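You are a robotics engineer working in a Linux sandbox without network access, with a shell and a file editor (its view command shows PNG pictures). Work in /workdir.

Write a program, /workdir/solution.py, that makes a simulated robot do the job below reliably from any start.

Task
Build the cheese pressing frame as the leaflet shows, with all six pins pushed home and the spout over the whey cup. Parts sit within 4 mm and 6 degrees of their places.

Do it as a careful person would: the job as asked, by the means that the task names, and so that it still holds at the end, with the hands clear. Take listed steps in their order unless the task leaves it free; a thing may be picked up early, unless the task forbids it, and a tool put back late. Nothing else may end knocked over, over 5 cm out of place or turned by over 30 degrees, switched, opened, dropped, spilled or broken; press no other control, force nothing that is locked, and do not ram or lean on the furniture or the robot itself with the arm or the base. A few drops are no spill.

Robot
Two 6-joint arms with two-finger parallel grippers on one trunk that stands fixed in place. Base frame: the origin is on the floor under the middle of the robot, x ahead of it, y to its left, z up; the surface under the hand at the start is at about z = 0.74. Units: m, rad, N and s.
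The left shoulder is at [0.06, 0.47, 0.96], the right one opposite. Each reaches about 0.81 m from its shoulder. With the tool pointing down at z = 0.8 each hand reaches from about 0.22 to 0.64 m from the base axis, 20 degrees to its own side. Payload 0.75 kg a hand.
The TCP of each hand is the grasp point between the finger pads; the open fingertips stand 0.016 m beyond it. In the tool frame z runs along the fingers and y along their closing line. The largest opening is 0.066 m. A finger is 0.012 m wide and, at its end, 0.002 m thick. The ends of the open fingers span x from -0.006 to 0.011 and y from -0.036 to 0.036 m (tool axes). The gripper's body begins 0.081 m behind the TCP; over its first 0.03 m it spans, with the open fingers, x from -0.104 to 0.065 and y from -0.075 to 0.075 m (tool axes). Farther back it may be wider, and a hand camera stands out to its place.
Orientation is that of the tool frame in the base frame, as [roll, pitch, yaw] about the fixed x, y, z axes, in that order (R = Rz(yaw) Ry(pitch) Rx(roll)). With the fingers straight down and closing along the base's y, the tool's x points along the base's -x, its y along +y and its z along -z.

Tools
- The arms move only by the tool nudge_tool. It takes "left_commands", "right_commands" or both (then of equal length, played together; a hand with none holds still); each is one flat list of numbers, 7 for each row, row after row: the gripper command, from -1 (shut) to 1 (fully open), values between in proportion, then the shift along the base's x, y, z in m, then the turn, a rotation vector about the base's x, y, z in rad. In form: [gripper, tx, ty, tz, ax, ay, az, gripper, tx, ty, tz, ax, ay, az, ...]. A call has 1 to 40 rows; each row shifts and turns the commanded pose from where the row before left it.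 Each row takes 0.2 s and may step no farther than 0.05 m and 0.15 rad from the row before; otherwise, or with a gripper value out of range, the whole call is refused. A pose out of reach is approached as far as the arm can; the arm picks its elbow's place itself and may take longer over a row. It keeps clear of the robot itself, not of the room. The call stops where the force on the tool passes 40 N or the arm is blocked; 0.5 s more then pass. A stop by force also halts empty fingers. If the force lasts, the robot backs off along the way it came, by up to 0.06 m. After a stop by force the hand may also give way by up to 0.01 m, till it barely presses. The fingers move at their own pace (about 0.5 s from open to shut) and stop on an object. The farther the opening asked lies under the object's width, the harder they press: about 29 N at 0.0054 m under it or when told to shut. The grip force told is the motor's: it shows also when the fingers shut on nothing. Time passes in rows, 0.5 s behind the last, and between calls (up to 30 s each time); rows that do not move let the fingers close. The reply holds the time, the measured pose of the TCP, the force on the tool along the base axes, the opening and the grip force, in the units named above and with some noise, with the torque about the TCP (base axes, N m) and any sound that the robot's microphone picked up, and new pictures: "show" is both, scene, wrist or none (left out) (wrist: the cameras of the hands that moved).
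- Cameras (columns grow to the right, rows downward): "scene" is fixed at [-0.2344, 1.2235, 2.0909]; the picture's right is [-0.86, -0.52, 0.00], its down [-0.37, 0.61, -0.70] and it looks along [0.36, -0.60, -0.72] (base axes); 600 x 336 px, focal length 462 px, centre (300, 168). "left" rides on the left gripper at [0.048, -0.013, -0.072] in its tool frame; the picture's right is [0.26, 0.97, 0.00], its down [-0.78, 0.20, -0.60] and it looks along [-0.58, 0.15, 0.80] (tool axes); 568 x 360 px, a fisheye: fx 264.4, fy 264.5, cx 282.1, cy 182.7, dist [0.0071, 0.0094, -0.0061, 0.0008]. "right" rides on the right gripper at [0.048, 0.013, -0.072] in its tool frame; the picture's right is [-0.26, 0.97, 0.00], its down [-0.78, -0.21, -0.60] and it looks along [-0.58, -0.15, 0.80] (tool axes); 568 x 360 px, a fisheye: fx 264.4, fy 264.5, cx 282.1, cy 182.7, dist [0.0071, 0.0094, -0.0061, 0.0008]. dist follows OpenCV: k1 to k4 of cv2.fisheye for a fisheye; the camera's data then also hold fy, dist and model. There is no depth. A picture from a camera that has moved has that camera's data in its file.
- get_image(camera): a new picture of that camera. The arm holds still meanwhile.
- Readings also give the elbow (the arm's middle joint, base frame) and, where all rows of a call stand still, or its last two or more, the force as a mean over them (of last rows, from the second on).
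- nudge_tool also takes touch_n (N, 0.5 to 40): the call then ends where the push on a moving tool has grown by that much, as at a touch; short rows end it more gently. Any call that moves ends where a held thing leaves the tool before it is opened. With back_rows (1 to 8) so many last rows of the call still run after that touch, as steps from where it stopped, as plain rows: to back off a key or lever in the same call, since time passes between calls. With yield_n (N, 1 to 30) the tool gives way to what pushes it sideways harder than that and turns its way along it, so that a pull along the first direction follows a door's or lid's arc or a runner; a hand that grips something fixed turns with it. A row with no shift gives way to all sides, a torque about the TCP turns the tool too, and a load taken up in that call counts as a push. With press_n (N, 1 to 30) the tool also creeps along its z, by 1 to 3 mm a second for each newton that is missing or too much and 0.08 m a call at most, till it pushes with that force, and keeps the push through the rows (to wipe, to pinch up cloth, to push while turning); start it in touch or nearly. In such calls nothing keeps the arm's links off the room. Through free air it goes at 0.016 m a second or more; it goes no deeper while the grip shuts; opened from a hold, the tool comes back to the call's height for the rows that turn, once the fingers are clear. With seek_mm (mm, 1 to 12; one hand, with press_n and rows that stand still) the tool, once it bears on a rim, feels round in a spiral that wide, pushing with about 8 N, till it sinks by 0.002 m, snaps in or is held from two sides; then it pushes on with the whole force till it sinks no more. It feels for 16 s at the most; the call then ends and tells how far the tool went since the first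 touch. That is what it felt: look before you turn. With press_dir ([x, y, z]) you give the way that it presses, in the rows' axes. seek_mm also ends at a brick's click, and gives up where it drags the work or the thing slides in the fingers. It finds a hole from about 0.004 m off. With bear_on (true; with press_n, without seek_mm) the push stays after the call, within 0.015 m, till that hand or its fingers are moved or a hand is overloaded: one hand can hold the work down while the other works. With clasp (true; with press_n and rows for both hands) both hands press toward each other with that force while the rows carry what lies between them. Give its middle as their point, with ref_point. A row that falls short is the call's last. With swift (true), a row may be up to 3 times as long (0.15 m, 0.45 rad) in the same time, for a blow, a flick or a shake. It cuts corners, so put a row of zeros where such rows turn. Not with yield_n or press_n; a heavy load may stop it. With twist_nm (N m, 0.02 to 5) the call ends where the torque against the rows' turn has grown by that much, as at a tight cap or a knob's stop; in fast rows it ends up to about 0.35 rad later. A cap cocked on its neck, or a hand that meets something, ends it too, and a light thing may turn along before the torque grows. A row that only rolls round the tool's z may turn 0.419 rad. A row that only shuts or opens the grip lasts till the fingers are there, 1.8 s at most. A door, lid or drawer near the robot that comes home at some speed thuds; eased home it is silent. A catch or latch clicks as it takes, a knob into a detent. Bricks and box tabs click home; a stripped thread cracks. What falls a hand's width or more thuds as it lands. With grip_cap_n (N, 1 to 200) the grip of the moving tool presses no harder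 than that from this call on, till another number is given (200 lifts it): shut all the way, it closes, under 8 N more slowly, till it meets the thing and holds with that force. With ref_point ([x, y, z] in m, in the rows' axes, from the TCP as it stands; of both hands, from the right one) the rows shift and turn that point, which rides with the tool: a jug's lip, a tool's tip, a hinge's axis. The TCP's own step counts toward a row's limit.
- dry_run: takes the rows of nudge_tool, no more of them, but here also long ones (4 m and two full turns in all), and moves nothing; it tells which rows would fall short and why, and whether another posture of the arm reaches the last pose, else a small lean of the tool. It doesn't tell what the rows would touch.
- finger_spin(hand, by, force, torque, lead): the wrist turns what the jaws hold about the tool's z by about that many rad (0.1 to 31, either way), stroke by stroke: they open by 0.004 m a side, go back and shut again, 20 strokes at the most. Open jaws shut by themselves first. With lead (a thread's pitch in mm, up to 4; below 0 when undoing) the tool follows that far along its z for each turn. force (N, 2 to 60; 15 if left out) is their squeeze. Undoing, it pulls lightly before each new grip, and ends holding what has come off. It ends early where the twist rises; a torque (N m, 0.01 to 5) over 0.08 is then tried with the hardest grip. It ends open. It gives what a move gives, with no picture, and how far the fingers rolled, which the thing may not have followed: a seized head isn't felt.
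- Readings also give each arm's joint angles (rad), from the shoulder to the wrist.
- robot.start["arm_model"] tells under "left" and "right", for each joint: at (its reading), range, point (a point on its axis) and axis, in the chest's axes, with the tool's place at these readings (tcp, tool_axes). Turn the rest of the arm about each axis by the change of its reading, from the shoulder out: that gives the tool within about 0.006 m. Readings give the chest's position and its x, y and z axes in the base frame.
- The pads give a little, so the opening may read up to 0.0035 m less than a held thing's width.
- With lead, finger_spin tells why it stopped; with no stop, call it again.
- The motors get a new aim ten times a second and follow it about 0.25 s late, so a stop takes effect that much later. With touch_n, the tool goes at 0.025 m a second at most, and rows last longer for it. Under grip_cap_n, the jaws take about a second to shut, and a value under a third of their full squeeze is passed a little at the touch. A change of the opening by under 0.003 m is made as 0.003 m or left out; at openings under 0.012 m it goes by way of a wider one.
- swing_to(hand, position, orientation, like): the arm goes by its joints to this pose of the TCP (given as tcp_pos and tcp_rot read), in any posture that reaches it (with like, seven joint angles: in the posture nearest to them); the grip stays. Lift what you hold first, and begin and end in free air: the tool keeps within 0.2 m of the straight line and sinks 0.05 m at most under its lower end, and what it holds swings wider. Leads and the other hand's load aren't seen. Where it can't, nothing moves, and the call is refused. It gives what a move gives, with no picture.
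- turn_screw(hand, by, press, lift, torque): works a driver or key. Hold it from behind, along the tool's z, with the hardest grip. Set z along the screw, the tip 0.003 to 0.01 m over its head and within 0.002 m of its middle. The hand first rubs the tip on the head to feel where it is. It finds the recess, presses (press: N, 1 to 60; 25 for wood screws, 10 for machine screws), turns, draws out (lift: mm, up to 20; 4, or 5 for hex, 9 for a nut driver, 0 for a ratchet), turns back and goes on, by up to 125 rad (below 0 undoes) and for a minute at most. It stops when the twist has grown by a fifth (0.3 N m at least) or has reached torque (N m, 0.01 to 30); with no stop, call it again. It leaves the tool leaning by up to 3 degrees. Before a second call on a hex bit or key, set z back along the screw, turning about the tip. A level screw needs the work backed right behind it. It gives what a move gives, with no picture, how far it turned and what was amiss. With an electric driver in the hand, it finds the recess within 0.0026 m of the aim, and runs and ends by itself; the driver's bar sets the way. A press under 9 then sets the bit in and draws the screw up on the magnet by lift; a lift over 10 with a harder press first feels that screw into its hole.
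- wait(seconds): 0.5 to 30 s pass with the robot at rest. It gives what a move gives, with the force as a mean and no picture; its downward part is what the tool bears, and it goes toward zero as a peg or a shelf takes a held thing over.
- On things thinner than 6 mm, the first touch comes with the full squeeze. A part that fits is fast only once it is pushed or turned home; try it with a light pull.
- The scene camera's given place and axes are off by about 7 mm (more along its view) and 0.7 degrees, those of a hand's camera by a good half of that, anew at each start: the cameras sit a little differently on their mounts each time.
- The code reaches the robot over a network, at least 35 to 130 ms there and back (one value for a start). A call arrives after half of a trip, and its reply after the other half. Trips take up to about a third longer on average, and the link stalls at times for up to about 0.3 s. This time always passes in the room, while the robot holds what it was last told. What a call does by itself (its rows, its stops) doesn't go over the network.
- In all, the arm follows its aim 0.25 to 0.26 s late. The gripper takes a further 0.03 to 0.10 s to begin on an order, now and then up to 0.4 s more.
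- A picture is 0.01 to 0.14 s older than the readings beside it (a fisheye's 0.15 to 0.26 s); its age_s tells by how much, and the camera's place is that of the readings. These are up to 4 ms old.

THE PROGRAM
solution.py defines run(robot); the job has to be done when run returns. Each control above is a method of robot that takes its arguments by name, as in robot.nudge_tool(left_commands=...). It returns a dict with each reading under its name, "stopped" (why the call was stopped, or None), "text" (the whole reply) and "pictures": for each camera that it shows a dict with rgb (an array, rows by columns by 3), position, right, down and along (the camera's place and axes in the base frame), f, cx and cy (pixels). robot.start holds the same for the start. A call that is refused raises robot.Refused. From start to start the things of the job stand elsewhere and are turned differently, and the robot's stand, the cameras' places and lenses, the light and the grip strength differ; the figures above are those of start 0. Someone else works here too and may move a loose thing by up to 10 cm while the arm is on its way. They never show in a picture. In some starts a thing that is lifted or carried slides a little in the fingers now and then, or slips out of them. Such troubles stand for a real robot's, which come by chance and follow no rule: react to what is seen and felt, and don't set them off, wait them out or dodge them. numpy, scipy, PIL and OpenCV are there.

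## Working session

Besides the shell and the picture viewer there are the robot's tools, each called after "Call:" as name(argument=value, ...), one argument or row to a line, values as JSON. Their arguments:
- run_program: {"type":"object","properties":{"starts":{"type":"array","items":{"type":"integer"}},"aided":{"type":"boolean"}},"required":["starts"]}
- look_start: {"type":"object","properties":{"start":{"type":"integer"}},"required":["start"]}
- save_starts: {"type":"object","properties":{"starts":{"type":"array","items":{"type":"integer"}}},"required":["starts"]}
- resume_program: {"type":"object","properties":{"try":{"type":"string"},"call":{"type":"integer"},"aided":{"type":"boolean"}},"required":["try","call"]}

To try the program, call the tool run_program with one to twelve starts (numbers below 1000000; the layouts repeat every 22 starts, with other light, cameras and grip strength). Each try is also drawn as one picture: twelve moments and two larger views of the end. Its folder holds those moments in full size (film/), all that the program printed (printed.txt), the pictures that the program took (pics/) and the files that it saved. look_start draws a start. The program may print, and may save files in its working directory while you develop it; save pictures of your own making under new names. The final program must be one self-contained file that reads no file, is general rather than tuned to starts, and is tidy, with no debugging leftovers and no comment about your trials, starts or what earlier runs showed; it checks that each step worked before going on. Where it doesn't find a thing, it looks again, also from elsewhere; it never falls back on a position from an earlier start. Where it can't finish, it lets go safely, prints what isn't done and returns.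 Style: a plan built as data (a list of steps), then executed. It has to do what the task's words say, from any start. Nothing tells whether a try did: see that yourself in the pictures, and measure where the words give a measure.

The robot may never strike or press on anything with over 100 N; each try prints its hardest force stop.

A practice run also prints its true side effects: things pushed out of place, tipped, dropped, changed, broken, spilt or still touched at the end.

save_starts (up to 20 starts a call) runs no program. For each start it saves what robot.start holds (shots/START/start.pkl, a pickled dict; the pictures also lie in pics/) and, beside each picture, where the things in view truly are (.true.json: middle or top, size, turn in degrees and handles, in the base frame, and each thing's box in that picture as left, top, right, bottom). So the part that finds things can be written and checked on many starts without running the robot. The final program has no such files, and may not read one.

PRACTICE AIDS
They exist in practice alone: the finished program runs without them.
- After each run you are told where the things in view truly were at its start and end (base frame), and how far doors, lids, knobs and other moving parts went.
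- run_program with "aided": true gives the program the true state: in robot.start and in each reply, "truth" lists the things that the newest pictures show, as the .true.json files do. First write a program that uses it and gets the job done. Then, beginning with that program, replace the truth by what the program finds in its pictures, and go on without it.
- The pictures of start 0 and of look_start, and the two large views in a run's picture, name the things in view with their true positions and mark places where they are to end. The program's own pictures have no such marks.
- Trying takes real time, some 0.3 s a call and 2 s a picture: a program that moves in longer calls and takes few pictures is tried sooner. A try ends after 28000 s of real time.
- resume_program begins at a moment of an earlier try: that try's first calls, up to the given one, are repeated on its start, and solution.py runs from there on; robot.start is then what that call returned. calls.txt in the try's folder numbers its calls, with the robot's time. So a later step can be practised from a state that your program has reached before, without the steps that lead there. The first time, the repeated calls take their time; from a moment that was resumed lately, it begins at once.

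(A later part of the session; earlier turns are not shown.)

View /workdir/v/sc0.png

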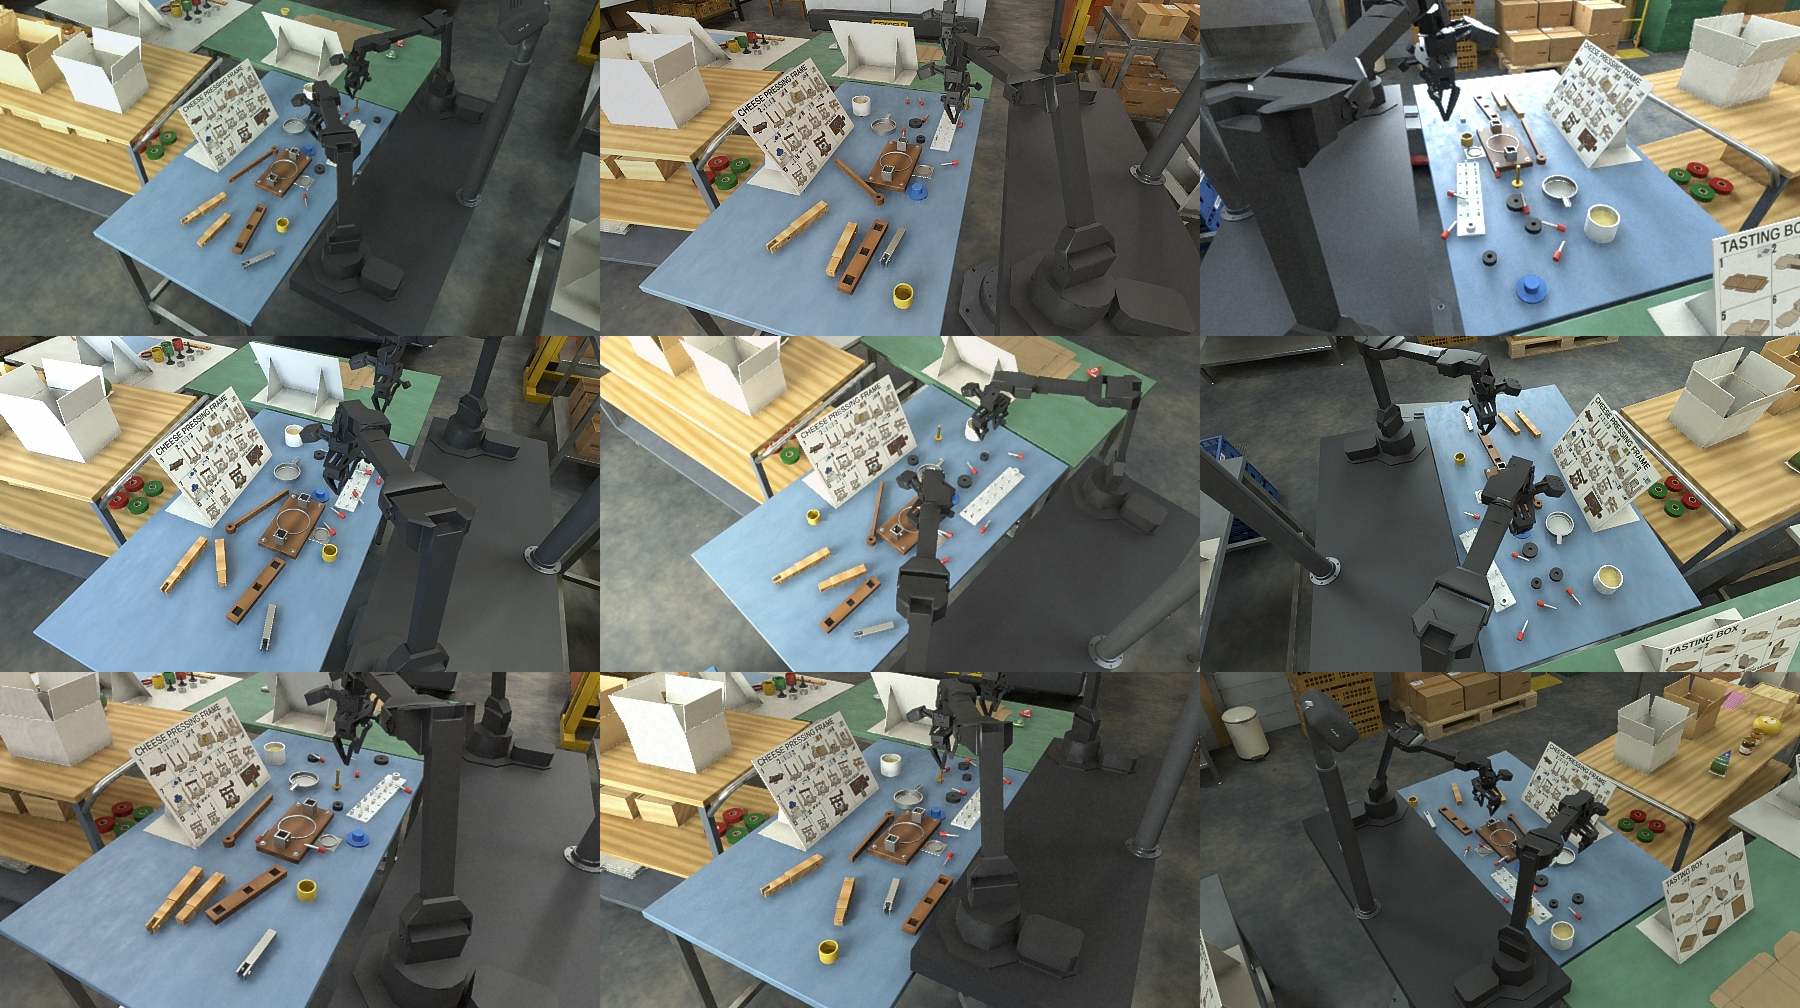

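```bash
cd /workdir; python3 -c "
import cv2,numpy as np,json
im=cv2.imread('shots/0/pics/000_scene.png')
c=json.load(open('shots/0/pics/000_scene.json'))
def ray(u,v):
    d=np.array(c['along'])+np.array(c['right'])*(u-c['cx'])/c['f']+np.array(c['down'])*(v-c['cy'])/c['f'];return d
p=np.array(c['position'])
for u,v in [(222,174),(279,118),(94,234),(283,170),(283,225)]:
    d=ray(u,v);t=(0.74-p[2])/d[2];print(p+t*d)
cv2.imwrite('v/a.png',cv2.resize(im[40:290,160:400],None,fx=4,fy=4,interpolation=cv2.INTER_CUBIC))
a=cv2.imread('shots/0/pics/000_left.png');b=cv2.imread('shots/0/pics/000_right.png')
cv2.imwrite('v/b.png',cv2.resize(np.vstack([a[::-1,::-1],b[::-1,::-1]]),None,fx=2,fy=2,interpolation=cv2.INTER_CUBIC))
for i in range(20):
    t=json.load(open(f'shots/{i}/pics/000_scene.true.json'))['things']
    print(i,' | '.join(f\"{x['name'].split()[-1][:5]} {x['centre'][0]:.2f} {x['centre'][1]:.2f} {x['yaw']:.0f}/{x['tilt']}\" for x in t))
"
```

```text
[0.70035755 0.28761863 0.74      ]
[ 0.69604268 -0.12806878  0.74      ]
[0.90947036 0.76150049 0.74      ]
[0.50174574 0.14113216 0.74      ]
[0.35094616 0.37636502 0.74      ]
0 post 0.64 0.47 73/90 | post 0.54 0.53 86/90 | dish 0.58 -0.12 -11/0 | mould 0.63 -0.34 -77/0 | follo 0.46 -0.01 -85/0 | bar 0.44 0.45 -80/0 | plung 0.34 0.55 -122/90 | lever 0.61 0.18 -105/0 | peg 0.40 -0.35 82/0 | pin 0.29 0.00 -89/15 | pin 0.33 0.24 38/0 | pin 0.40 -0.24 -2/169 | pin 0.45 -0.21 -70/0 | pin 0.43 -0.28 -7/0 | pin 0.48 -0.34 39/0 | weigh 0.44 -0.13 128/0
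1 post 0.70 0.39 70/90 | post 0.56 0.42 92/90 | dish 0.65 -0.18 2/0 | mould 0.78 -0.27 171/0 | follo 0.43 0.16 -9/0 | bar 0.50 0.42 -95/0 | plung 0.44 0.38 -98/90 | lever 0.63 0.16 146/0 | peg 0.35 -0.42 -137/0 | pin 0.56 -0.14 11/0 | pin 0.35 -0.29 -180/0 | pin 0.35 -0.01 -62/0 | pin 0.56 -0.43 -148/0 | pin 0.50 -0.29 169/0 | pin 0.61 -0.42 -164/0 | weigh 0.53 -0.23 -76/0
2 post 0.61 0.47 91/90 | post 0.56 0.53 90/90 | dish 0.57 -0.07 -10/0 | mould 0.61 -0.22 -92/0 | follo 0.39 -0.33 -49/0 | bar 0.49 0.48 -84/0 | plung 0.39 0.46 -96/90 | lever 0.59 0.21 -95/0 | peg 0.46 -0.00 136/0 | pin 0.29 0.00 -127/60 | pin 0.25 -0.12 -42/11 | pin 0.42 0.07 -125/111 | pin 0.49 -0.25 -45/0 | pin 0.50 -0.18 65/24 | pin 0.45 -0.09 10/33 | weigh 0.44 -0.07 -84/0
3 post 0.70 0.38 92/90 | post 0.61 0.33 127/90 | dish 0.61 -0.13 -6/0 | mould 0.68 -0.32 -26/0 | follo 0.45 -0.06 -95/0 | bar 0.47 0.35 -98/0 | plung 0.39 0.44 -72/90 | lever 0.61 0.09 69/0 | peg 0.41 -0.40 -149/0 | pin 0.33 -0.10 -128/99 | pin 0.37 -0.01 -111/0 | pin 0.35 -0.24 -83/11 | pin 0.37 0.07 -122/0 | pin 0.29 -0.24 -173/0 | pin 0.52 -0.31 -90/0 | weigh 0.46 -0.18 -89/0
4 post 0.62 0.38 78/90 | post 0.50 0.32 69/90 | dish 0.58 -0.21 6/0 | mould 0.59 -0.48 137/0 | follo 0.46 -0.17 -84/0 | bar 0.42 0.35 -90/0 | plung 0.30 0.36 -121/90 | lever 0.60 0.06 127/0 | peg 0.68 -0.35 128/0 | pin 0.37 0.09 147/0 | pin 0.31 0.06 -19/0 | pin 0.49 -0.33 -107/0 | pin 0.38 -0.04 -71/11 | pin 0.29 -0.16 -173/0 | pin 0.41 -0.50 -65/0 | weigh 0.47 -0.26 -98/0
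5 post 0.63 0.54 102/90 | post 0.55 0.56 106/90 | dish 0.55 -0.02 -25/0 | mould 0.62 -0.25 156/0 | follo 0.42 0.01 -84/0 | bar 0.42 0.44 -84/0 | plung 0.37 0.62 -91/90 | lever 0.51 0.21 -86/0 | peg 0.24 -0.20 -122/0 | pin 0.27 0.12 52/0 | pin 0.41 -0.26 -124/0 | pin 0.32 -0.31 -45/0 | pin 0.36 0.11 -176/11 | pin 0.50 -0.26 -162/0 | pin 0.38 -0.09 -130/0 | weigh 0.42 -0.07 -85/0
6 post 0.61 0.46 96/90 | post 0.56 0.43 90/90 | dish 0.58 -0.14 178/0 | mould 0.75 -0.25 -74/0 | follo 0.31 0.05 -151/0 | bar 0.47 0.37 -108/0 | plung 0.36 0.50 -92/90 | lever 0.63 0.11 92/0 | peg 0.47 -0.16 -22/0 | pin 0.56 0.16 -178/0 | pin 0.27 -0.26 -105/12 | pin 0.40 0.15 -69/23 | pin 0.44 -0.30 -161/0 | pin 0.61 -0.32 -88/30 | pin 0.51 -0.39 90/0 | weigh 0.40 -0.42 -131/0
7 post 0.61 0.46 76/90 | post 0.43 0.48 113/90 | dish 0.52 -0.06 -7/0 | mould 0.68 -0.20 51/0 | follo 0.40 -0.01 -99/0 | bar 0.24 0.38 -91/0 | plung 0.34 0.40 -73/90 | lever 0.52 0.20 -87/0 | peg 0.48 -0.22 -106/0 | pin 0.27 0.19 3/0 | pin 0.39 -0.18 -98/0 | pin 0.28 -0.34 -127/0 | pin 0.50 -0.29 -12/0 | pin 0.32 0.08 105/0 | pin 0.44 -0.41 -119/114 | weigh 0.39 -0.13 -72/0
8 post 0.60 0.41 79/90 | post 0.44 0.49 69/90 | dish 0.55 -0.13 -78/0 | mould 0.29 -0.43 -57/0 | follo 0.40 -0.08 -99/0 | bar 0.33 0.33 -88/0 | plung 0.24 0.39 -100/90 | lever 0.53 0.09 81/0 | peg 0.27 -0.28 99/0 | pin 0.26 0.13 132/0 | pin 0.34 -0.00 -91/20 | pin 0.34 0.10 -162/10 | pin 0.24 -0.16 13/0 | pin 0.37 -0.18 -20/79 | pin 0.41 -0.37 -1/0 | weigh 0.41 -0.18 -89/0
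9 post 0.61 0.48 91/90 | post 0.51 0.42 55/90 | dish 0.55 0.10 152/0 | mould 0.64 -0.19 103/0 | follo 0.41 0.04 24/0 | bar 0.41 0.63 101/0 | plung 0.31 0.62 -109/90 | lever 0.26 0.25 -82/0 | peg 0.39 -0.31 160/0 | pin 0.52 0.23 -29/0 | pin 0.38 -0.24 148/0 | pin 0.21 0.01 -135/124 | pin 0.40 -0.12 122/0 | pin 0.30 -0.10 -22/34 | pin 0.46 -0.15 3/0 | weigh 0.30 -0.33 -53/0
10 post 0.66 0.34 75/90 | post 0.57 0.36 88/90 | dish 0.53 -0.18 0/0 | mould 0.33 -0.45 96/0 | follo 0.25 0.14 -31/0 | bar 0.42 0.32 -93/0 | plung 0.35 0.48 -87/90 | lever 0.55 0.09 -85/0 | peg 0.51 -0.30 -11/0 | pin 0.28 0.05 -54/0 | pin 0.40 -0.17 -175/0 | pin 0.40 -0.29 -35/146 | pin 0.57 -0.31 152/0 | pin 0.49 -0.44 -57/0 | pin 0.41 -0.23 94/0 | weigh 0.59 -0.44 62/0
11 post 0.58 0.37 78/90 | post 0.52 0.37 90/90 | dish 0.56 -0.20 6/0 | mould 0.68 -0.28 107/0 | follo 0.38 -0.14 -164/0 | bar 0.45 0.37 -88/0 | plung 0.32 0.30 -127/90 | lever 0.56 0.12 -67/0 | peg 0.45 -0.45 -175/0 | pin 0.42 0.18 -96/0 | pin 0.27 0.02 -134/0 | pin 0.34 -0.02 -149/0 | pin 0.26 -0.41 32/12 | pin 0.27 -0.34 -104/0 | pin 0.39 -0.36 -123/0 | weigh 0.50 -0.33 -112/0
12 post 0.59 0.48 76/90 | post 0.52 0.48 94/90 | dish 0.53 -0.08 -4/0 | mould 0.52 -0.23 138/0 | follo 0.40 -0.05 -124/0 | bar 0.45 0.51 97/0 | plung 0.34 0.57 -128/90 | lever 0.53 0.23 -89/0 | peg 0.39 -0.36 93/0 | pin 0.35 0.01 50/163 | pin 0.26 0.01 -178/1 | pin 0.34 -0.30 75/0 | pin 0.26 -0.34 -88/0 | pin 0.33 -0.16 -116/11 | pin 0.24 0.09 -158/152 | weigh 0.41 -0.15 -68/0
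13 post 0.60 0.30 87/90 | post 0.53 0.29 72/90 | dish 0.54 -0.32 88/0 | mould 0.59 -0.48 3/0 | follo 0.26 -0.13 -110/0 | bar 0.39 0.32 115/0 | plung 0.28 0.32 -88/90 | lever 0.55 0.06 -67/0 | peg 0.37 -0.31 164/0 | pin 0.60 -0.15 -121/0 | pin 0.38 -0.26 -60/0 | pin 0.33 0.03 131/0 | pin 0.42 -0.38 -127/0 | pin 0.38 -0.60 70/0 | pin 0.40 -0.47 -59/0 | weigh 0.32 -0.58 -84/0
14 post 0.65 0.48 97/90 | post 0.54 0.48 111/90 | dish 0.51 -0.05 6/0 | mould 0.53 -0.28 -94/0 | follo 0.36 -0.02 95/0 | bar 0.45 0.41 -85/0 | plung 0.31 0.42 -58/90 | lever 0.53 0.21 92/0 | peg 0.45 -0.29 -61/0 | pin 0.24 0.13 16/87 | pin 0.37 -0.21 143/34 | pin 0.26 -0.31 104/0 | pin 0.63 -0.17 -150/0 | pin 0.30 -0.10 68/4 | pin 0.38 -0.29 119/0 | weigh 0.63 -0.25 -45/0
15 post 0.64 0.49 96/90 | post 0.56 0.51 87/90 | dish 0.61 -0.06 -151/0 | mould 0.66 -0.20 176/0 | follo 0.42 -0.01 -91/0 | bar 0.51 0.42 -90/0 | plung 0.41 0.53 -99/90 | lever 0.61 0.24 100/0 | peg 0.56 -0.34 -51/0 | pin 0.40 0.08 -14/0 | pin 0.32 0.05 4/11 | pin 0.32 0.15 -135/0 | pin 0.29 -0.27 -64/0 | pin 0.49 -0.12 7/11 | pin 0.42 -0.20 -150/0 | weigh 0.46 -0.13 -89/0
16 post 0.62 0.54 80/90 | post 0.51 0.42 66/90 | dish 0.57 -0.03 0/0 | mould 0.68 -0.29 79/0 | follo 0.29 0.15 179/0 | bar 0.66 0.29 92/0 | plung 0.29 0.57 -109/90 | lever 0.59 0.20 -85/0 | peg 0.46 -0.21 -88/0 | pin 0.29 0.23 21/0 | pin 0.31 0.30 -120/0 | pin 0.46 -0.03 -157/34 | pin 0.34 -0.28 124/0 | pin 0.47 -0.28 71/0 | pin 0.61 -0.21 -75/11 | weigh 0.68 -0.10 3/0
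17 post 0.55 0.34 73/90 | post 0.46 0.38 84/90 | dish 0.46 -0.20 3/0 | mould 0.45 -0.37 -165/0 | follo 0.34 -0.13 -93/0 | bar 0.37 0.36 -94/0 | plung 0.28 0.44 -72/90 | lever 0.53 0.08 -88/0 | peg 0.30 -0.43 109/0 | pin 0.41 0.18 161/24 | pin 0.25 0.05 -103/14 | pin 0.32 -0.21 -62/0 | pin 0.56 -0.37 5/21 | pin 0.32 -0.28 86/11 | pin 0.22 -0.41 90/0 | weigh 0.36 -0.23 -90/0
18 post 0.63 0.47 59/90 | post 0.53 0.48 87/90 | dish 0.55 -0.09 -4/0 | mould 0.55 -0.34 110/0 | follo 0.42 -0.03 -102/0 | bar 0.41 0.46 -89/0 | plung 0.33 0.48 -79/90 | lever 0.57 0.16 -75/0 | peg 0.25 -0.07 -95/0 | pin 0.37 -0.18 -32/0 | pin 0.35 -0.05 179/0 | pin 0.31 0.15 68/12 | pin 0.42 -0.28 -125/0 | pin 0.28 0.08 -91/0 | pin 0.61 -0.19 -84/0 | weigh 0.38 -0.31 -94/0
19 post 0.61 0.52 61/90 | post 0.51 0.48 90/90 | dish 0.58 -0.00 14/0 | mould 0.55 -0.24 -89/0 | follo 0.43 -0.03 73/0 | bar 0.43 0.60 75/0 | plung 0.33 0.53 -106/90 | lever 0.58 0.23 99/0 | peg 0.26 -0.32 154/0 | pin 0.43 -0.25 8/0 | pin 0.30 0.06 103/0 | pin 0.29 0.17 -28/0 | pin 0.36 -0.31 13/0 | pin 0.22 -0.22 48/79 | pin 0.38 -0.14 52/11 | weigh 0.42 -0.12 -85/0
```

View /workdir/v/b.png

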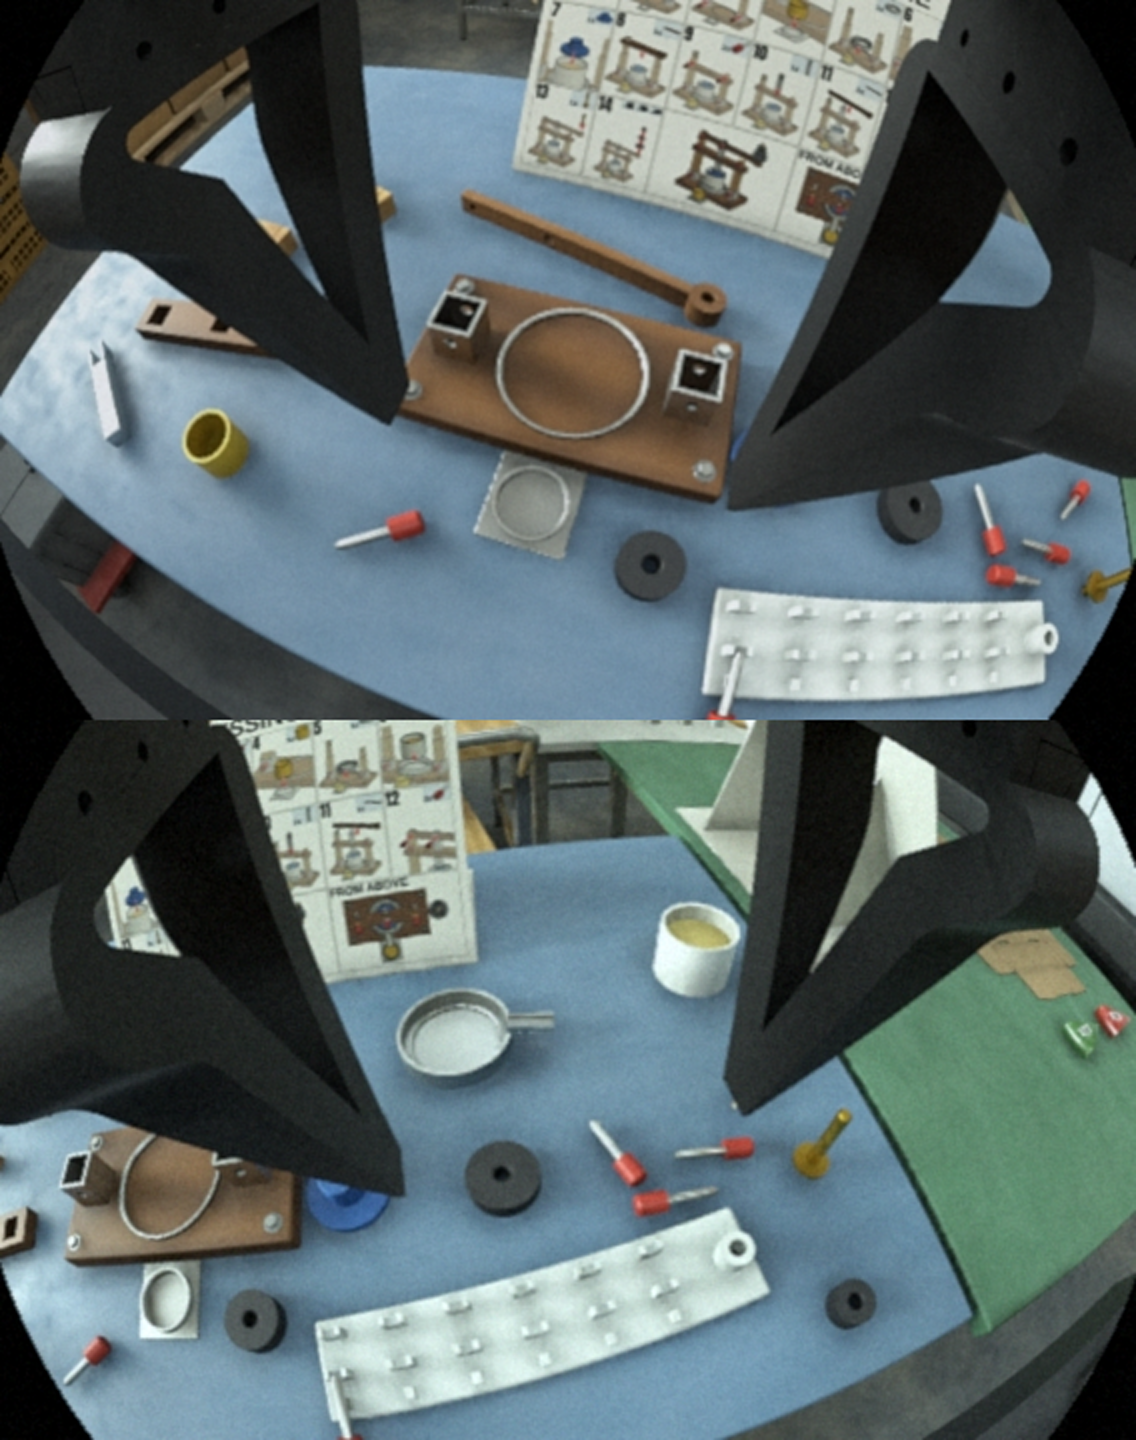

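```bash
cd /workdir; mkdir -p dev; cat > dev/base0.py <<'EOF'
import numpy as np, cv2, pickle, time
from scipy.spatial.transform import Rotation as Rot
np.set_printoptions(precision=4, suppress=True, linewidth=160)
def Rrpy(r): return Rot.from_euler('xyz', r).as_matrix()
def Rv(v): return Rot.from_rotvec(v).as_matrix()
def Rz(a): return Rv([0,0,a])
def Ry(a): return Rv([0,a,0])
def Rx(a): return Rv([a,0,0])
DOWN=np.diag([-1.,1,-1])
D=np.pi/180
class Arm:
    def __init__(s, robot, side):
        s.robot=robot; s.side=side; s.r=robot.start
        s.p,s.R=s.read(); s.g=1.0
    def read(s):
        return np.array(s.r[s.side+'_tcp_pos']), Rrpy(s.r[s.side+'_tcp_rot'])
    def go(s,p=None,R=None,g=None,step=0.03,rstep=0.1,hold=0,verbose=True,**kw):
        p=s.p if p is None else np.array(p,float); R=s.R if R is None else R
        if g is not None: s.g=g
        dp=p-s.p; dr=Rot.from_matrix(R@s.R.T).as_rotvec()
        n=max(1,int(np.ceil(max(np.linalg.norm(dp)/step,np.linalg.norm(dr)/rstep))))
        rows=[[s.g,*(dp/n),*(dr/n)]]*n+[[s.g,0,0,0,0,0,0]]*hold
        while rows:
            ch,rows=rows[:40],rows[40:]
            s.r=s.robot.nudge_tool(**{s.side+'_commands':[float(x) for r in ch for x in r]},**kw)
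            if s.r['stopped']: break
        s.p,s.R=p,R
        if verbose:
            mp,mR=s.read()
            print(s.side,'cmd',p,'err',mp-p,'rerr',Rot.from_matrix(mR@R.T).as_rotvec(),'F',s.r[s.side+'_wrist_force'],'gap',s.r[s.side+'_finger_gap'],'stop',s.r['stopped'],'t',s.r['clock'])
        return s.r
    def pic(s):
        r=s.robot.get_image(camera=s.side); return r
EOF
cat dev/base0.py > solution.py; cat >> solution.py <<'EOF'
def run(robot):
    L=Arm(robot,'left'); R=Arm(robot,'right')
    R.go([0.32,-0.40,1.02],DOWN)
    print(R.r['text'])
    for z in (1.0,0.92,0.86):
        for y in (0.22,0.14,0.06,-0.02):
            x=0.60+(z-0.86)*0.3
            L.go([x,y,z],Rz(-0.15)@Ry(-35*D)@DOWN,hold=2)
            r=L.pic()
    print(r['text'])
    print(r.keys())
EOF
```

```text
(no output)
```

Call:
run_program(
  starts=[0],
)

```text
start 0: the program ran to its end; ended at 25 s after 25 calls; force stops 0; side effects: none; picture: runs/003_start0/film.png
truly, at the start (base frame, m): tall post middle [0.635, 0.468, 0.753], turned 73.0 degrees; short post middle [0.543, 0.527, 0.753], turned 86.0 degrees; spouted dish middle [0.581, -0.124, 0.754], turned -11.0 degrees; baby cheese mould middle [0.631, -0.345, 0.77], turned -77.0 degrees; blue follower middle [0.457, -0.01, 0.755], turned -85.0 degrees; guide bar middle [0.437, 0.454, 0.749], turned -80.0 degrees; forked plunger middle [0.335, 0.548, 0.75], turned -122.0 degrees; press lever middle [0.61, 0.177, 0.751], turned -105.0 degrees; weight peg middle [0.397, -0.353, 0.78], turned 82.0 degrees; knobbed pin middle [0.287, 0.0, 0.755], turned -89.0 degrees; knobbed pin middle [0.329, 0.238, 0.748], turned 38.0 degrees; knobbed pin middle [0.399, -0.244, 0.748], turned -2.0 degrees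; knobbed pin middle [0.447, -0.211, 0.748], turned -70.0 degrees; knobbed pin middle [0.429, -0.284, 0.748], turned -7.0 degrees; knobbed pin middle [0.481, -0.338, 0.748], turned 39.0 degrees; large iron weight middle [0.443, -0.126, 0.748], turned 128.0 degrees
truly, at the end (base frame, m): tall post middle [0.635, 0.468, 0.753], turned 73.0 degrees; short post middle [0.543, 0.527, 0.753], turned 86.0 degrees; spouted dish middle [0.581, -0.124, 0.754], turned -11.0 degrees; baby cheese mould middle [0.631, -0.345, 0.77], turned -77.0 degrees; blue follower middle [0.457, -0.01, 0.755], turned -85.0 degrees; guide bar middle [0.437, 0.454, 0.749], turned -80.0 degrees; forked plunger middle [0.335, 0.548, 0.75], turned -122.0 degrees; press lever middle [0.61, 0.177, 0.751], turned -105.0 degrees; weight peg middle [0.397, -0.353, 0.78], turned 82.0 degrees; knobbed pin middle [0.287, 0.0, 0.755], turned -89.0 degrees; knobbed pin middle [0.329, 0.238, 0.748], turned 38.0 degrees; knobbed pin middle [0.399, -0.244, 0.748], turned -2.0 degrees; knobbed pin middle [0.447, -0.211, 0.748], turned -70.0 degrees; knobbed pin middle [0.429, -0.284, 0.748], turned -7.0 degrees; knobbed pin middle [0.481, -0.338, 0.748], turned 39.0 degrees; large iron weight middle [0.443, -0.126, 0.748], turned 128.0 degrees
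.4] gap 0.0661 stop None t 2.4
clock: 2.4
left_tcp_pos: [0.331, 0.1213, 1.0043]
left_tcp_rot: [3.131, -0.009, 3.138]
left_wrist_force: [-0.7, 1.7, -0.3]
left_moment: [-0.09, -0.14, 0.02]
left_finger_gap: 0.0661
left_grip_force: 0.0
left_joint angles: [0.909, 0.3, 0.0, 1.354, 0.0, 1.501, 0.906]
left_elbow: [0.1491, 0.355, 1.2289]
right_tcp_pos: [0.3215, -0.3986, 1.0225]
right_tcp_rot: [3.137, -0.002, -3.142]
right_wrist_force: [6.2, 1.5, 1.4]
right_moment: [-0.05, 0.07, 0.02]
right_finger_gap: 0.0661
right_grip_force: 0.1
right_joint angles: [0.262, -0.281, 0.0, 1.993, 0.005, 1.429, 0.26]
right_elbow: [0.0349, -0.4771, 1.265]
right joints allow a turn about the tool's z of: [2.793, -3.316]
chest position: [0.0, 0.0, 0.9601]
chest axes: [[1.0, 0.0, 0.0], [0.0, 1.0, 0.0], [0.0, 0.0, 1.0]]
left cmd [0.642 0.22  1.   ] err [-0.0014  0.0025 -0.0039] rerr [-0.0054  0.0118 -0.0035] F [-7.1, 2.3, -0.3] gap 0.0661 stop None t 5.6
left cmd [0.642 0.14  1.   ] err [-0.0017 -0.0022 -0.0032] rerr [-0.0064  0.0049 -0.0155] F [-10.4, 7.4, -3.0] gap 0.0661 stop None t 7.3
left cmd [0.642 0.06  1.   ] err [-0.0015  0.0639 -0.01  ] rerr [-0.0024  0.0144 -0.0118] F [3.7, -2.7, 1.1] gap 0.0661 stop None t 8.3
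left cmd [ 0.642 -0.02   1.   ] err [-0.0019  0.1423 -0.006 ] rerr [-0.0068  0.008  -0.0071] F [-3.6, 2.6, 0.4] gap 0.0661 stop None t 9.2
left cmd [0.618 0.22  0.92 ] err [-0.0053  0.1436 -0.0129] rerr [-0.0107  0.0267 -0.0055] F [8.5, -2.5, -1.6] gap 0.0661 stop None t 12.2
left cmd [0.618 0.14  0.92 ] err [-0.0068  0.1408 -0.0028] rerr [-0.0112  0.0056 -0.0119] F [-6.4, 2.7, 0.7] gap 0.0661 stop None t 13.9
left cmd [0.618 0.06  0.92 ] err [-0.0063  0.1408 -0.0036] rerr [-0.0096  0.0054 -0.0138] F [-7.5, 3.6, -0.4] gap 0.0661 stop None t 15.6
left cmd [ 0.618 -0.02   0.92 ] err [-0.0062  0.1411 -0.0048] rerr [-0.0061  0.0069 -0.0135] F [-7.7, 5.9, -0.4] gap 0.0661 stop None t 17.3
left cmd [0.6  0.22 0.86] err [-0.0068  0.1424 -0.0126] rerr [-0.0092  0.0255 -0.0074] F [6.8, -1.5, -2.8] gap 0.0661 stop None t 20.2
left cmd [0.6  0.14 0.86] err [-0.007   0.1421 -0.002 ] rerr [-0.0104  0.0055 -0.0114] F [-5.1, 2.7, 1.0] gap 0.0661 stop None t 21.9
left cmd [0.6  0.06 0.86] err [-0.0078  0.1428 -0.0028] rerr [-0.0096  0.0054 -0.0128] F [-6.4, 4.1, 1.0] gap 0.0661 stop None t 23.6
left cmd [ 0.6  -0.02  0.86] err [-0.0067  0.1426 -0.0047] rerr [-0.0065  0.0039 -0.0135] F [-7.3, 5.6, -0.1] gap 0.0661 stop None t 25.2
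taken
dict_keys(['stopped', 'text', 'taken', 'pictures'])
```

```bash
cd /workdir; ls runs/003_start0 runs/003_start0/pics; cat runs/003_start0/calls.txt | cut -c1-200 | head; python3 -c "
import cv2,numpy as np,glob
fs=sorted(glob.glob('runs/003_start0/pics/*left.png'))[1:]
ims=[cv2.imread(f)[::-1,::-1] for f in fs]
cv2.imwrite('v/a.png',np.vstack([np.hstack(ims[r*3:r*3+3]) for r in range(len(ims)//3)]))
"
```

```text
runs/003_start0:
calls.txt
film
film.png
pics
printed.txt
solution.py

runs/003_start0/pics:
000_left.json
000_left.png
000_right.json
000_right.png
000_scene.json
000_scene.png
004_left.json
004_left.png
006_left.json
006_left.png
008_left.json
008_left.png
010_left.json
010_left.png
013_left.json
013_left.png
015_left.json
015_left.png
017_left.json
017_left.png
020_left.json
020_left.png
022_left.json
022_left.png
024_left.json
024_left.png
027_left.json
027_left.png
029_left.json
029_left.png
1 2.4 s nudge_tool
2 5.6 s nudge_tool
3 5.7 s get_image
4 7.3 s nudge_tool
5 7.3 s get_image
6 8.3 s nudge_tool
7 8.3 s get_image
8 9.2 s nudge_tool
9 9.2 s get_image
10 12.2 s nudge_tool
```

View /workdir/v/a.png

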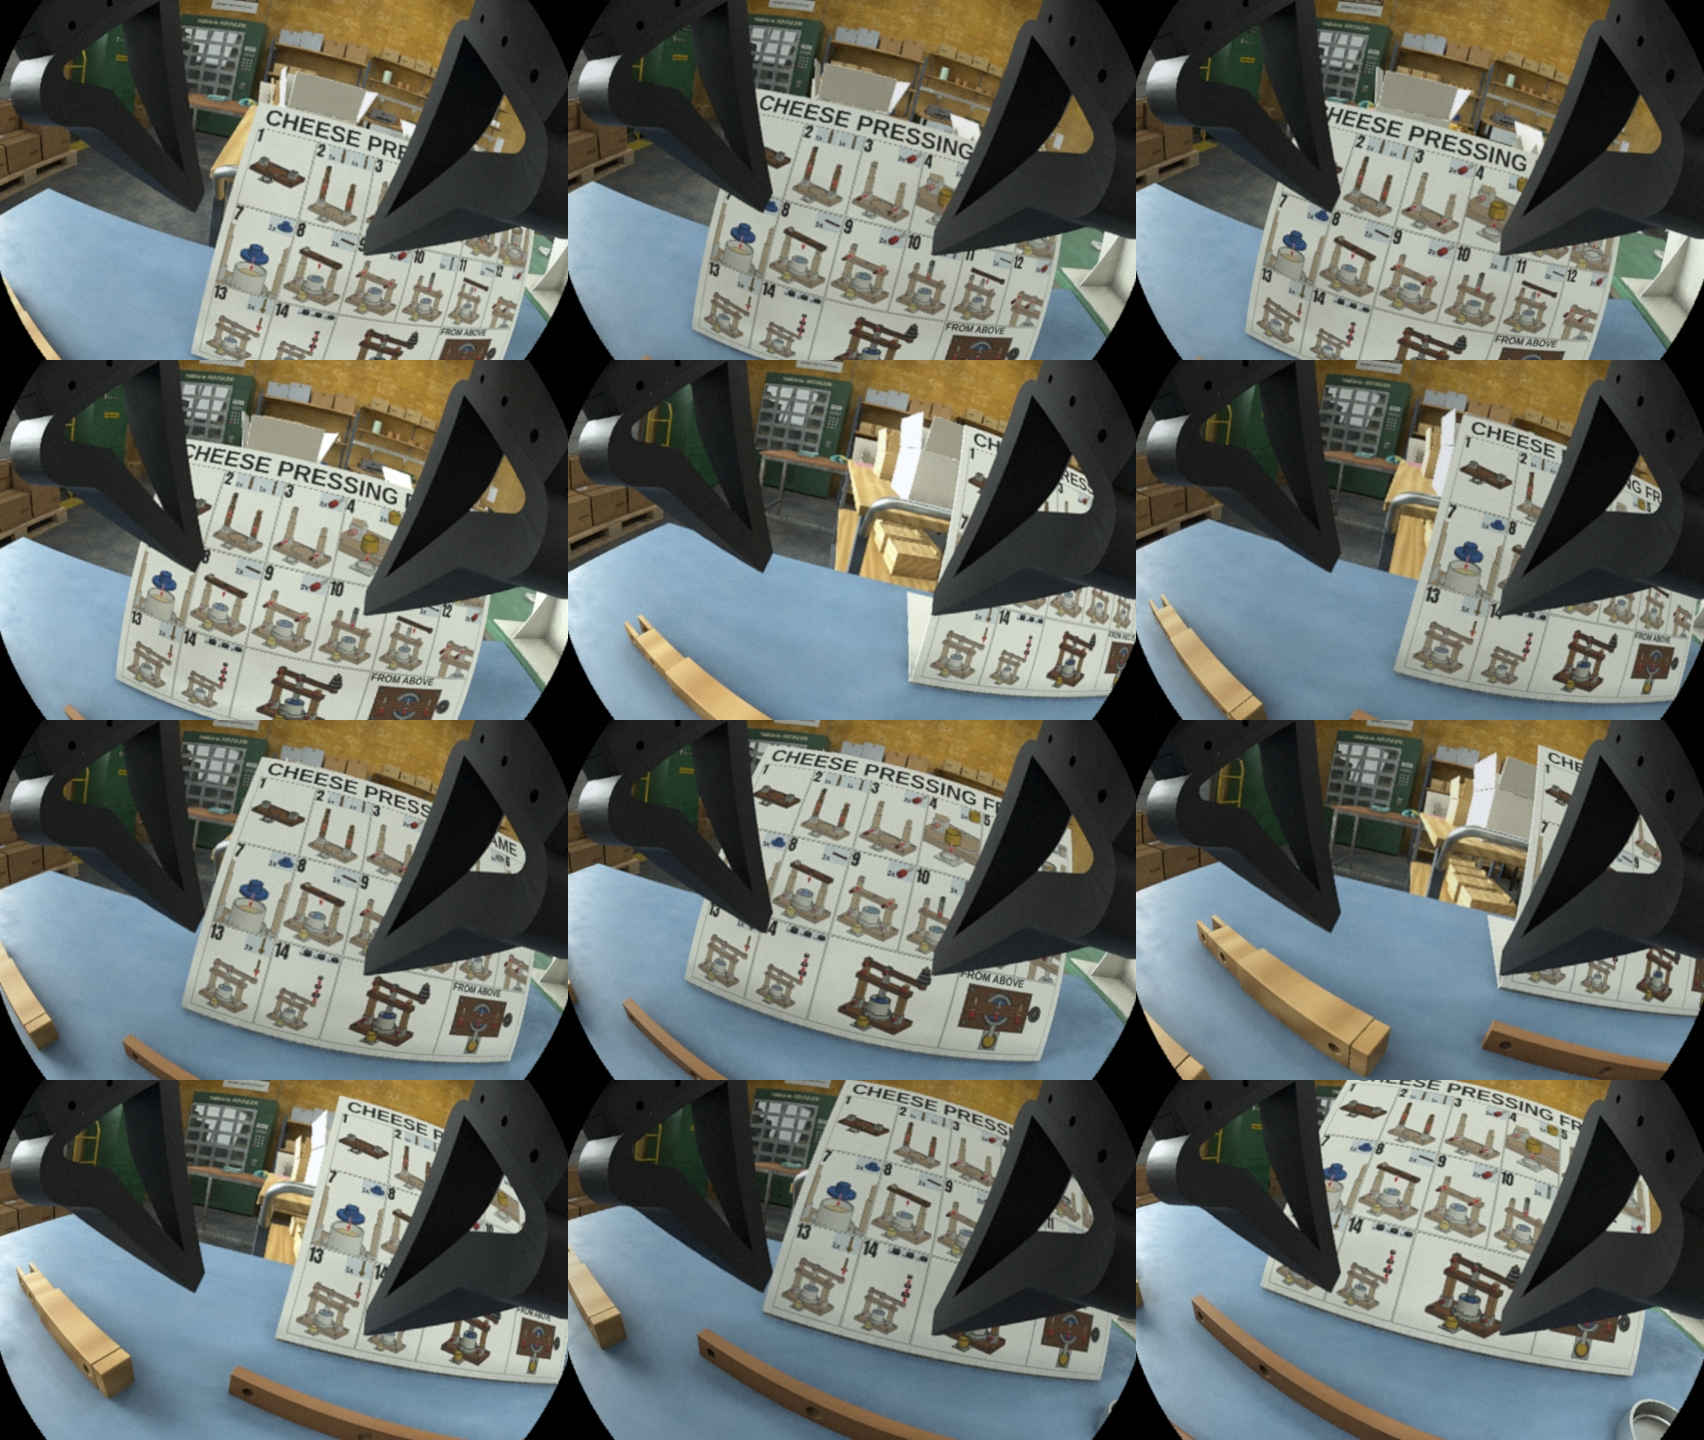

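```bash
cd /workdir; cat > dev/camu.py <<'EOF'
import numpy as np, cv2, json
np.set_printoptions(precision=4, suppress=True, linewidth=160)
def load(f):
    c=json.load(open(f[:-4]+'.json')); c['rgb']=cv2.imread(f)[:,:,::-1].copy()
    for k in('position','right','down','along'): c[k]=np.array(c[k])
    return c
def ray(c,u,v):
    x=(np.asarray(u,float)-c['cx'])/c['f']; y=(np.asarray(v,float)-c['cy'])/c.get('fy',c['f'])
    if 'dist' in c:
        rd=np.hypot(x,y)+1e-12; th=rd.copy(); k=c['dist']
        for _ in range(8): th=rd/(1+k[0]*th**2+k[1]*th**4+k[2]*th**6+k[3]*th**8)
        d=np.stack([x/rd*np.sin(th),y/rd*np.sin(th),np.cos(th)],-1)
    else: d=np.stack([x,y,np.ones_like(x)],-1); d/=np.linalg.norm(d,axis=-1,keepdims=True)
    return d@np.array([c['right'],c['down'],c['along']])
def proj(c,P):
    q=(np.asarray(P)-c['position'])@np.array([c['right'],c['down'],c['along']]).T
    if 'dist' in c:
        r=np.hypot(q[...,0],q[...,1])+1e-12; th=np.arctan2(r,q[...,2]); k=c['dist']
        s=th*(1+k[0]*th**2+k[1]*th**4+k[2]*th**6+k[3]*th**8)/r
    else: s=1/q[...,2]
    return np.stack([q[...,0]*s*c['f']+c['cx'],q[...,1]*s*c.get('fy',c['f'])+c['cy']],-1)
def tri(obs):
    A=np.zeros((3,3));b=np.zeros(3)
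    for c,u,v in obs:
        d=ray(c,u,v);M=np.eye(3)-np.outer(d,d);A+=M;b+=M@c['position']
    return np.linalg.solve(A,b)
def ortho(c,o,ex,ey,w,h,res):
    X,Y=np.meshgrid(np.arange(0,w,res),np.arange(0,h,res))
    uv=proj(c,np.array(o)+X[...,None]*np.array(ex)+Y[...,None]*np.array(ey)).astype(np.float32)
    return cv2.remap(c['rgb'],uv[...,0],uv[...,1],cv2.INTER_CUBIC)
EOF
python3 -c "
import sys;sys.path.insert(0,'dev')
from camu import *
import glob
fs=sorted(glob.glob('runs/003_start0/pics/*left.png'))[1:]
C=[load(f) for f in fs]
def o(i,U,V): return (C[i],567-(U-568*(i%3)),359-(V-360*(i//3)))
print('TL',tri([o(0,258,103),o(5,1462,414),o(6,262,757),o(9,339,1096),o(4,962,427)]))
print('BL',tri([o(1,694,329),o(3,117,677),o(5,1394,671),o(6,183,1006),o(7,686,980),o(9,276,1336),o(10,764,1312)]))
print('BR',tri([o(6,511,1061),o(7,1040,1060),o(10,1099,1379),o(11,1634,1374)]))
"
```

```text
TL [0.8508 0.257  0.9958]
BL [0.7112 0.2847 0.7528]
BR [ 0.6761 -0.1256  0.7293]
```

```bash
cd /workdir; python3 -c "
import cv2
cv2.imwrite('v/a.png',cv2.resize(cv2.imread('shots/17/pics/000_scene.png'),None,fx=2,fy=2,interpolation=cv2.INTER_CUBIC))"
```

```text
(no output)
```

View /workdir/v/a.png

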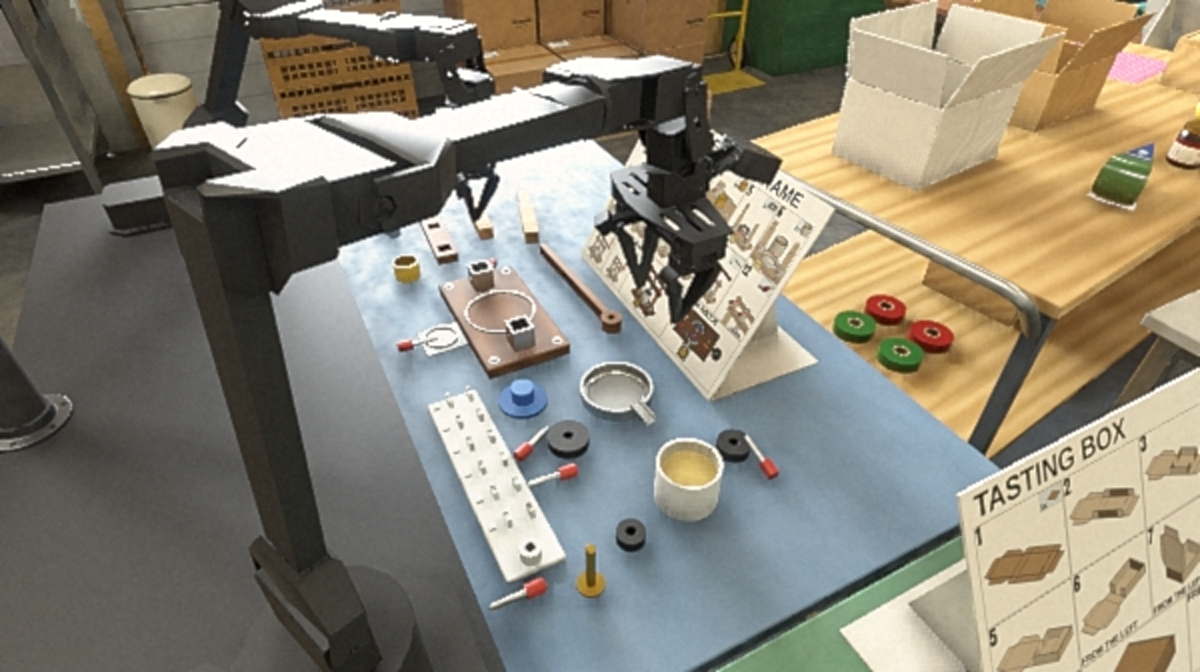

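```bash
cd /workdir; python3 -c "
import sys;sys.path.insert(0,'dev')
from camu import *
c=load('shots/17/pics/000_scene.png')
for u,v,z in [(355,200,0.745),(291,127.5,0.745),(418,104,0.995)]:
    d=ray(c,u,v);print(c['position']+d*(z-c['position'][2])/d[2])
"
```

```text
[ 0.5731 -0.2546  0.745 ]
[0.5823 0.1653 0.745 ]
[ 0.7429 -0.2428  0.995 ]
```

```bash
cd /workdir; cat dev/base0.py > solution.py; cat >> solution.py <<'EOF'
def run(robot):
    L=Arm(robot,'left'); R=Arm(robot,'right')
    n=np.array([-0.86,0,0.51]); up=np.array([0.51,0,0.86])
    for A,O,ys,sg in ((L,R,(0.13,0.062,-0.005),1),(R,L,(-0.215,-0.147,-0.08),-1)):
        O.go([0.32,-0.40*sg,1.02],DOWN)
        for s in (0.21,0.13,0.045):
            for y in ys:
                Rt=Rz(-0.2*sg)@Ry(-38*D)@DOWN
                c=np.array([0.578,y,0.745])+up*s+n*0.13
                p=c-Rt@np.array([0.048,-0.013*sg,-0.072])
                A.go(p,Rt,hold=2)
                mp,mR=A.read()
                if np.linalg.norm(mp-p)>0.02: A.p,A.R=mp,mR
                A.pic()
            ys=ys[::-1]
        A.go(A.p+[-0.05,0,0.12])
EOF
```

```text
(no output)
```

Call:
run_program(
  starts=[17],
)

```text
start 17: the program ran to its end; ended at 39 s after 40 calls; force stops 0; side effects: none; picture: runs/004_start17/film.png
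truly, at the start (base frame, m): tall post middle [0.545, 0.342, 0.753], turned 73.0 degrees; short post middle [0.456, 0.376, 0.753], turned 84.0 degrees; spouted dish middle [0.463, -0.198, 0.754], turned 3.0 degrees; baby cheese mould middle [0.454, -0.37, 0.77], turned -165.0 degrees; blue follower middle [0.342, -0.133, 0.755], turned -93.0 degrees; guide bar middle [0.366, 0.364, 0.749], turned -94.0 degrees; forked plunger middle [0.281, 0.439, 0.75], turned -72.0 degrees; press lever middle [0.525, 0.077, 0.751], turned -88.0 degrees; weight peg middle [0.296, -0.432, 0.78], turned 109.0 degrees; knobbed pin middle [0.414, 0.184, 0.758], turned 161.0 degrees; knobbed pin middle [0.247, 0.046, 0.752], turned -103.0 degrees; knobbed pin middle [0.322, -0.215, 0.748], turned -62.0 degrees; knobbed pin middle [0.563, -0.37, 0.755], turned 5.0 degrees; knobbed pin middle [0.322, -0.277, 0.748], turned 86.0 degrees; knobbed pin middle [0.224, -0.405, 0.748], turned 90.0 degrees; large iron weight middle [0.365, -0.23, 0.748], turned -90.0 degrees
truly, at the end (base frame, m): tall post middle [0.545, 0.342, 0.753], turned 73.0 degrees; short post middle [0.456, 0.376, 0.753], turned 84.0 degrees; spouted dish middle [0.463, -0.198, 0.754], turned 3.0 degrees; baby cheese mould middle [0.454, -0.37, 0.77], turned -165.0 degrees; blue follower middle [0.342, -0.133, 0.755], turned -93.0 degrees; guide bar middle [0.366, 0.364, 0.749], turned -94.0 degrees; press lever middle [0.525, 0.077, 0.751], turned -88.0 degrees; weight peg middle [0.296, -0.432, 0.78], turned 109.0 degrees; knobbed pin middle [0.247, 0.046, 0.752], turned -103.0 degrees; knobbed pin middle [0.322, -0.215, 0.748], turned -62.0 degrees; knobbed pin middle [0.563, -0.37, 0.755], turned 5.0 degrees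; knobbed pin middle [0.322, -0.277, 0.748], turned 86.0 degrees; knobbed pin middle [0.224, -0.405, 0.748], turned 90.0 degrees; large iron weight middle [0.365, -0.23, 0.748], turned -90.0 degrees; middling iron weight middle [0.548, -0.336, 0.748], turned -179.0 degrees; small iron weight middle [0.366, -0.394, 0.748], turned 40.0 degrees
8959] err [0.0309 0.098  0.0594] rerr [-0.0071  0.0068 -0.0161] F [-1.3, 0.2, 2.0] gap 0.066 stop None t 7.3
left cmd [0.6156 0.0584 0.8959] err [-0.0015  0.004  -0.0198] rerr [0.0154 0.0175 0.0033] F [11.3, -9.7, -1.1] gap 0.066 stop None t 8.9
left cmd [0.6156 0.1264 0.8959] err [0.0002 0.0012 0.0027] rerr [0.0019 0.0029 0.0104] F [10.6, -7.2, -2.1] gap 0.066 stop None t 10.6
left cmd [0.5722 0.1264 0.8228] err [0.0003 0.0023 0.0085] rerr [-0.0007 -0.0017  0.0062] F [7.4, -5.5, -3.3] gap 0.066 stop None t 12.2
left cmd [0.5722 0.0584 0.8228] err [-0.0001  0.0012  0.0198] rerr [-0.014  -0.0204  0.0035] F [-6.4, 7.6, 0.6] gap 0.066 stop None t 13.9
left cmd [ 0.5722 -0.0086  0.8228] err [0.0015 0.0007 0.0194] rerr [-0.011 -0.021  0.004] F [-8.5, 10.2, 0.8] gap 0.066 stop None t 15.6
left cmd [ 0.5222 -0.0086  0.9428] err [ 0.0047 -0.0012  0.0021] rerr [ 0.0033 -0.0096  0.0055] F [9.0, -11.6, 0.1] gap 0.066 stop None t 17.2
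left cmd [0.32 0.4  1.02] err [ 0.0069 -0.0018  0.0269] rerr [-0.0083 -0.0291  0.0175] F [5.4, -1.1, 1.0] gap 0.066 stop None t 21.0
right cmd [ 0.6564 -0.2114  0.9647] err [-0.0013 -0.0025 -0.0064] rerr [-0.0008  0.0103  0.0016] F [-9.7, -4.4, -0.8] gap 0.066 stop None t 24.6
right cmd [ 0.6564 -0.1434  0.9647] err [ 0.0003  0.0014 -0.0065] rerr [-0.0021  0.0039  0.0106] F [-11.9, -7.6, -1.1] gap 0.066 stop None t 26.2
right cmd [ 0.6564 -0.0764  0.9647] err [ 0.0004 -0.029  -0.0024] rerr [ 0.0022 -0.0044  0.0086] F [-6.0, -4.9, 0.4] gap 0.066 stop None t 27.6
right cmd [ 0.6156 -0.0764  0.8959] err [-0.0041 -0.0051 -0.0269] rerr [-0.0327  0.0321 -0.0004] F [0.8, 0.1, -2.7] gap 0.066 stop None t 29.4
right cmd [ 0.6156 -0.1434  0.8959] err [0.0033 0.0036 0.0076] rerr [ 0.0147 -0.003  -0.0045] F [10.5, 7.9, -3.1] gap 0.066 stop None t 31.1
right cmd [ 0.6156 -0.2114  0.8959] err [0.0028 0.0027 0.0105] rerr [ 0.0203 -0.003  -0.0082] F [9.5, 6.4, -2.1] gap 0.066 stop None t 32.7
right cmd [ 0.5722 -0.2114  0.8228] err [0.0034 0.0011 0.0203] rerr [ 0.0232 -0.0147 -0.0095] F [5.1, 3.1, -1.6] gap 0.066 stop None t 34.4
right cmd [ 0.5722 -0.1434  0.8228] err [-0.0029 -0.0006  0.0038] rerr [ 0.0034 -0.0103  0.0106] F [-5.5, -5.2, 2.0] gap 0.066 stop None t 36.0
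right cmd [ 0.5722 -0.0764  0.8228] err [-0.0017 -0.0015  0.004 ] rerr [ 0.003  -0.0083  0.0066] F [-6.7, -7.7, 1.4] gap 0.066 stop None t 37.7
right cmd [ 0.5222 -0.0764  0.9428] err [ 0.0014  0.0008 -0.009 ] rerr [-0.0115 -0.0012  0.0056] F [6.5, 7.0, -2.3] gap 0.066 stop None t 39.3
```

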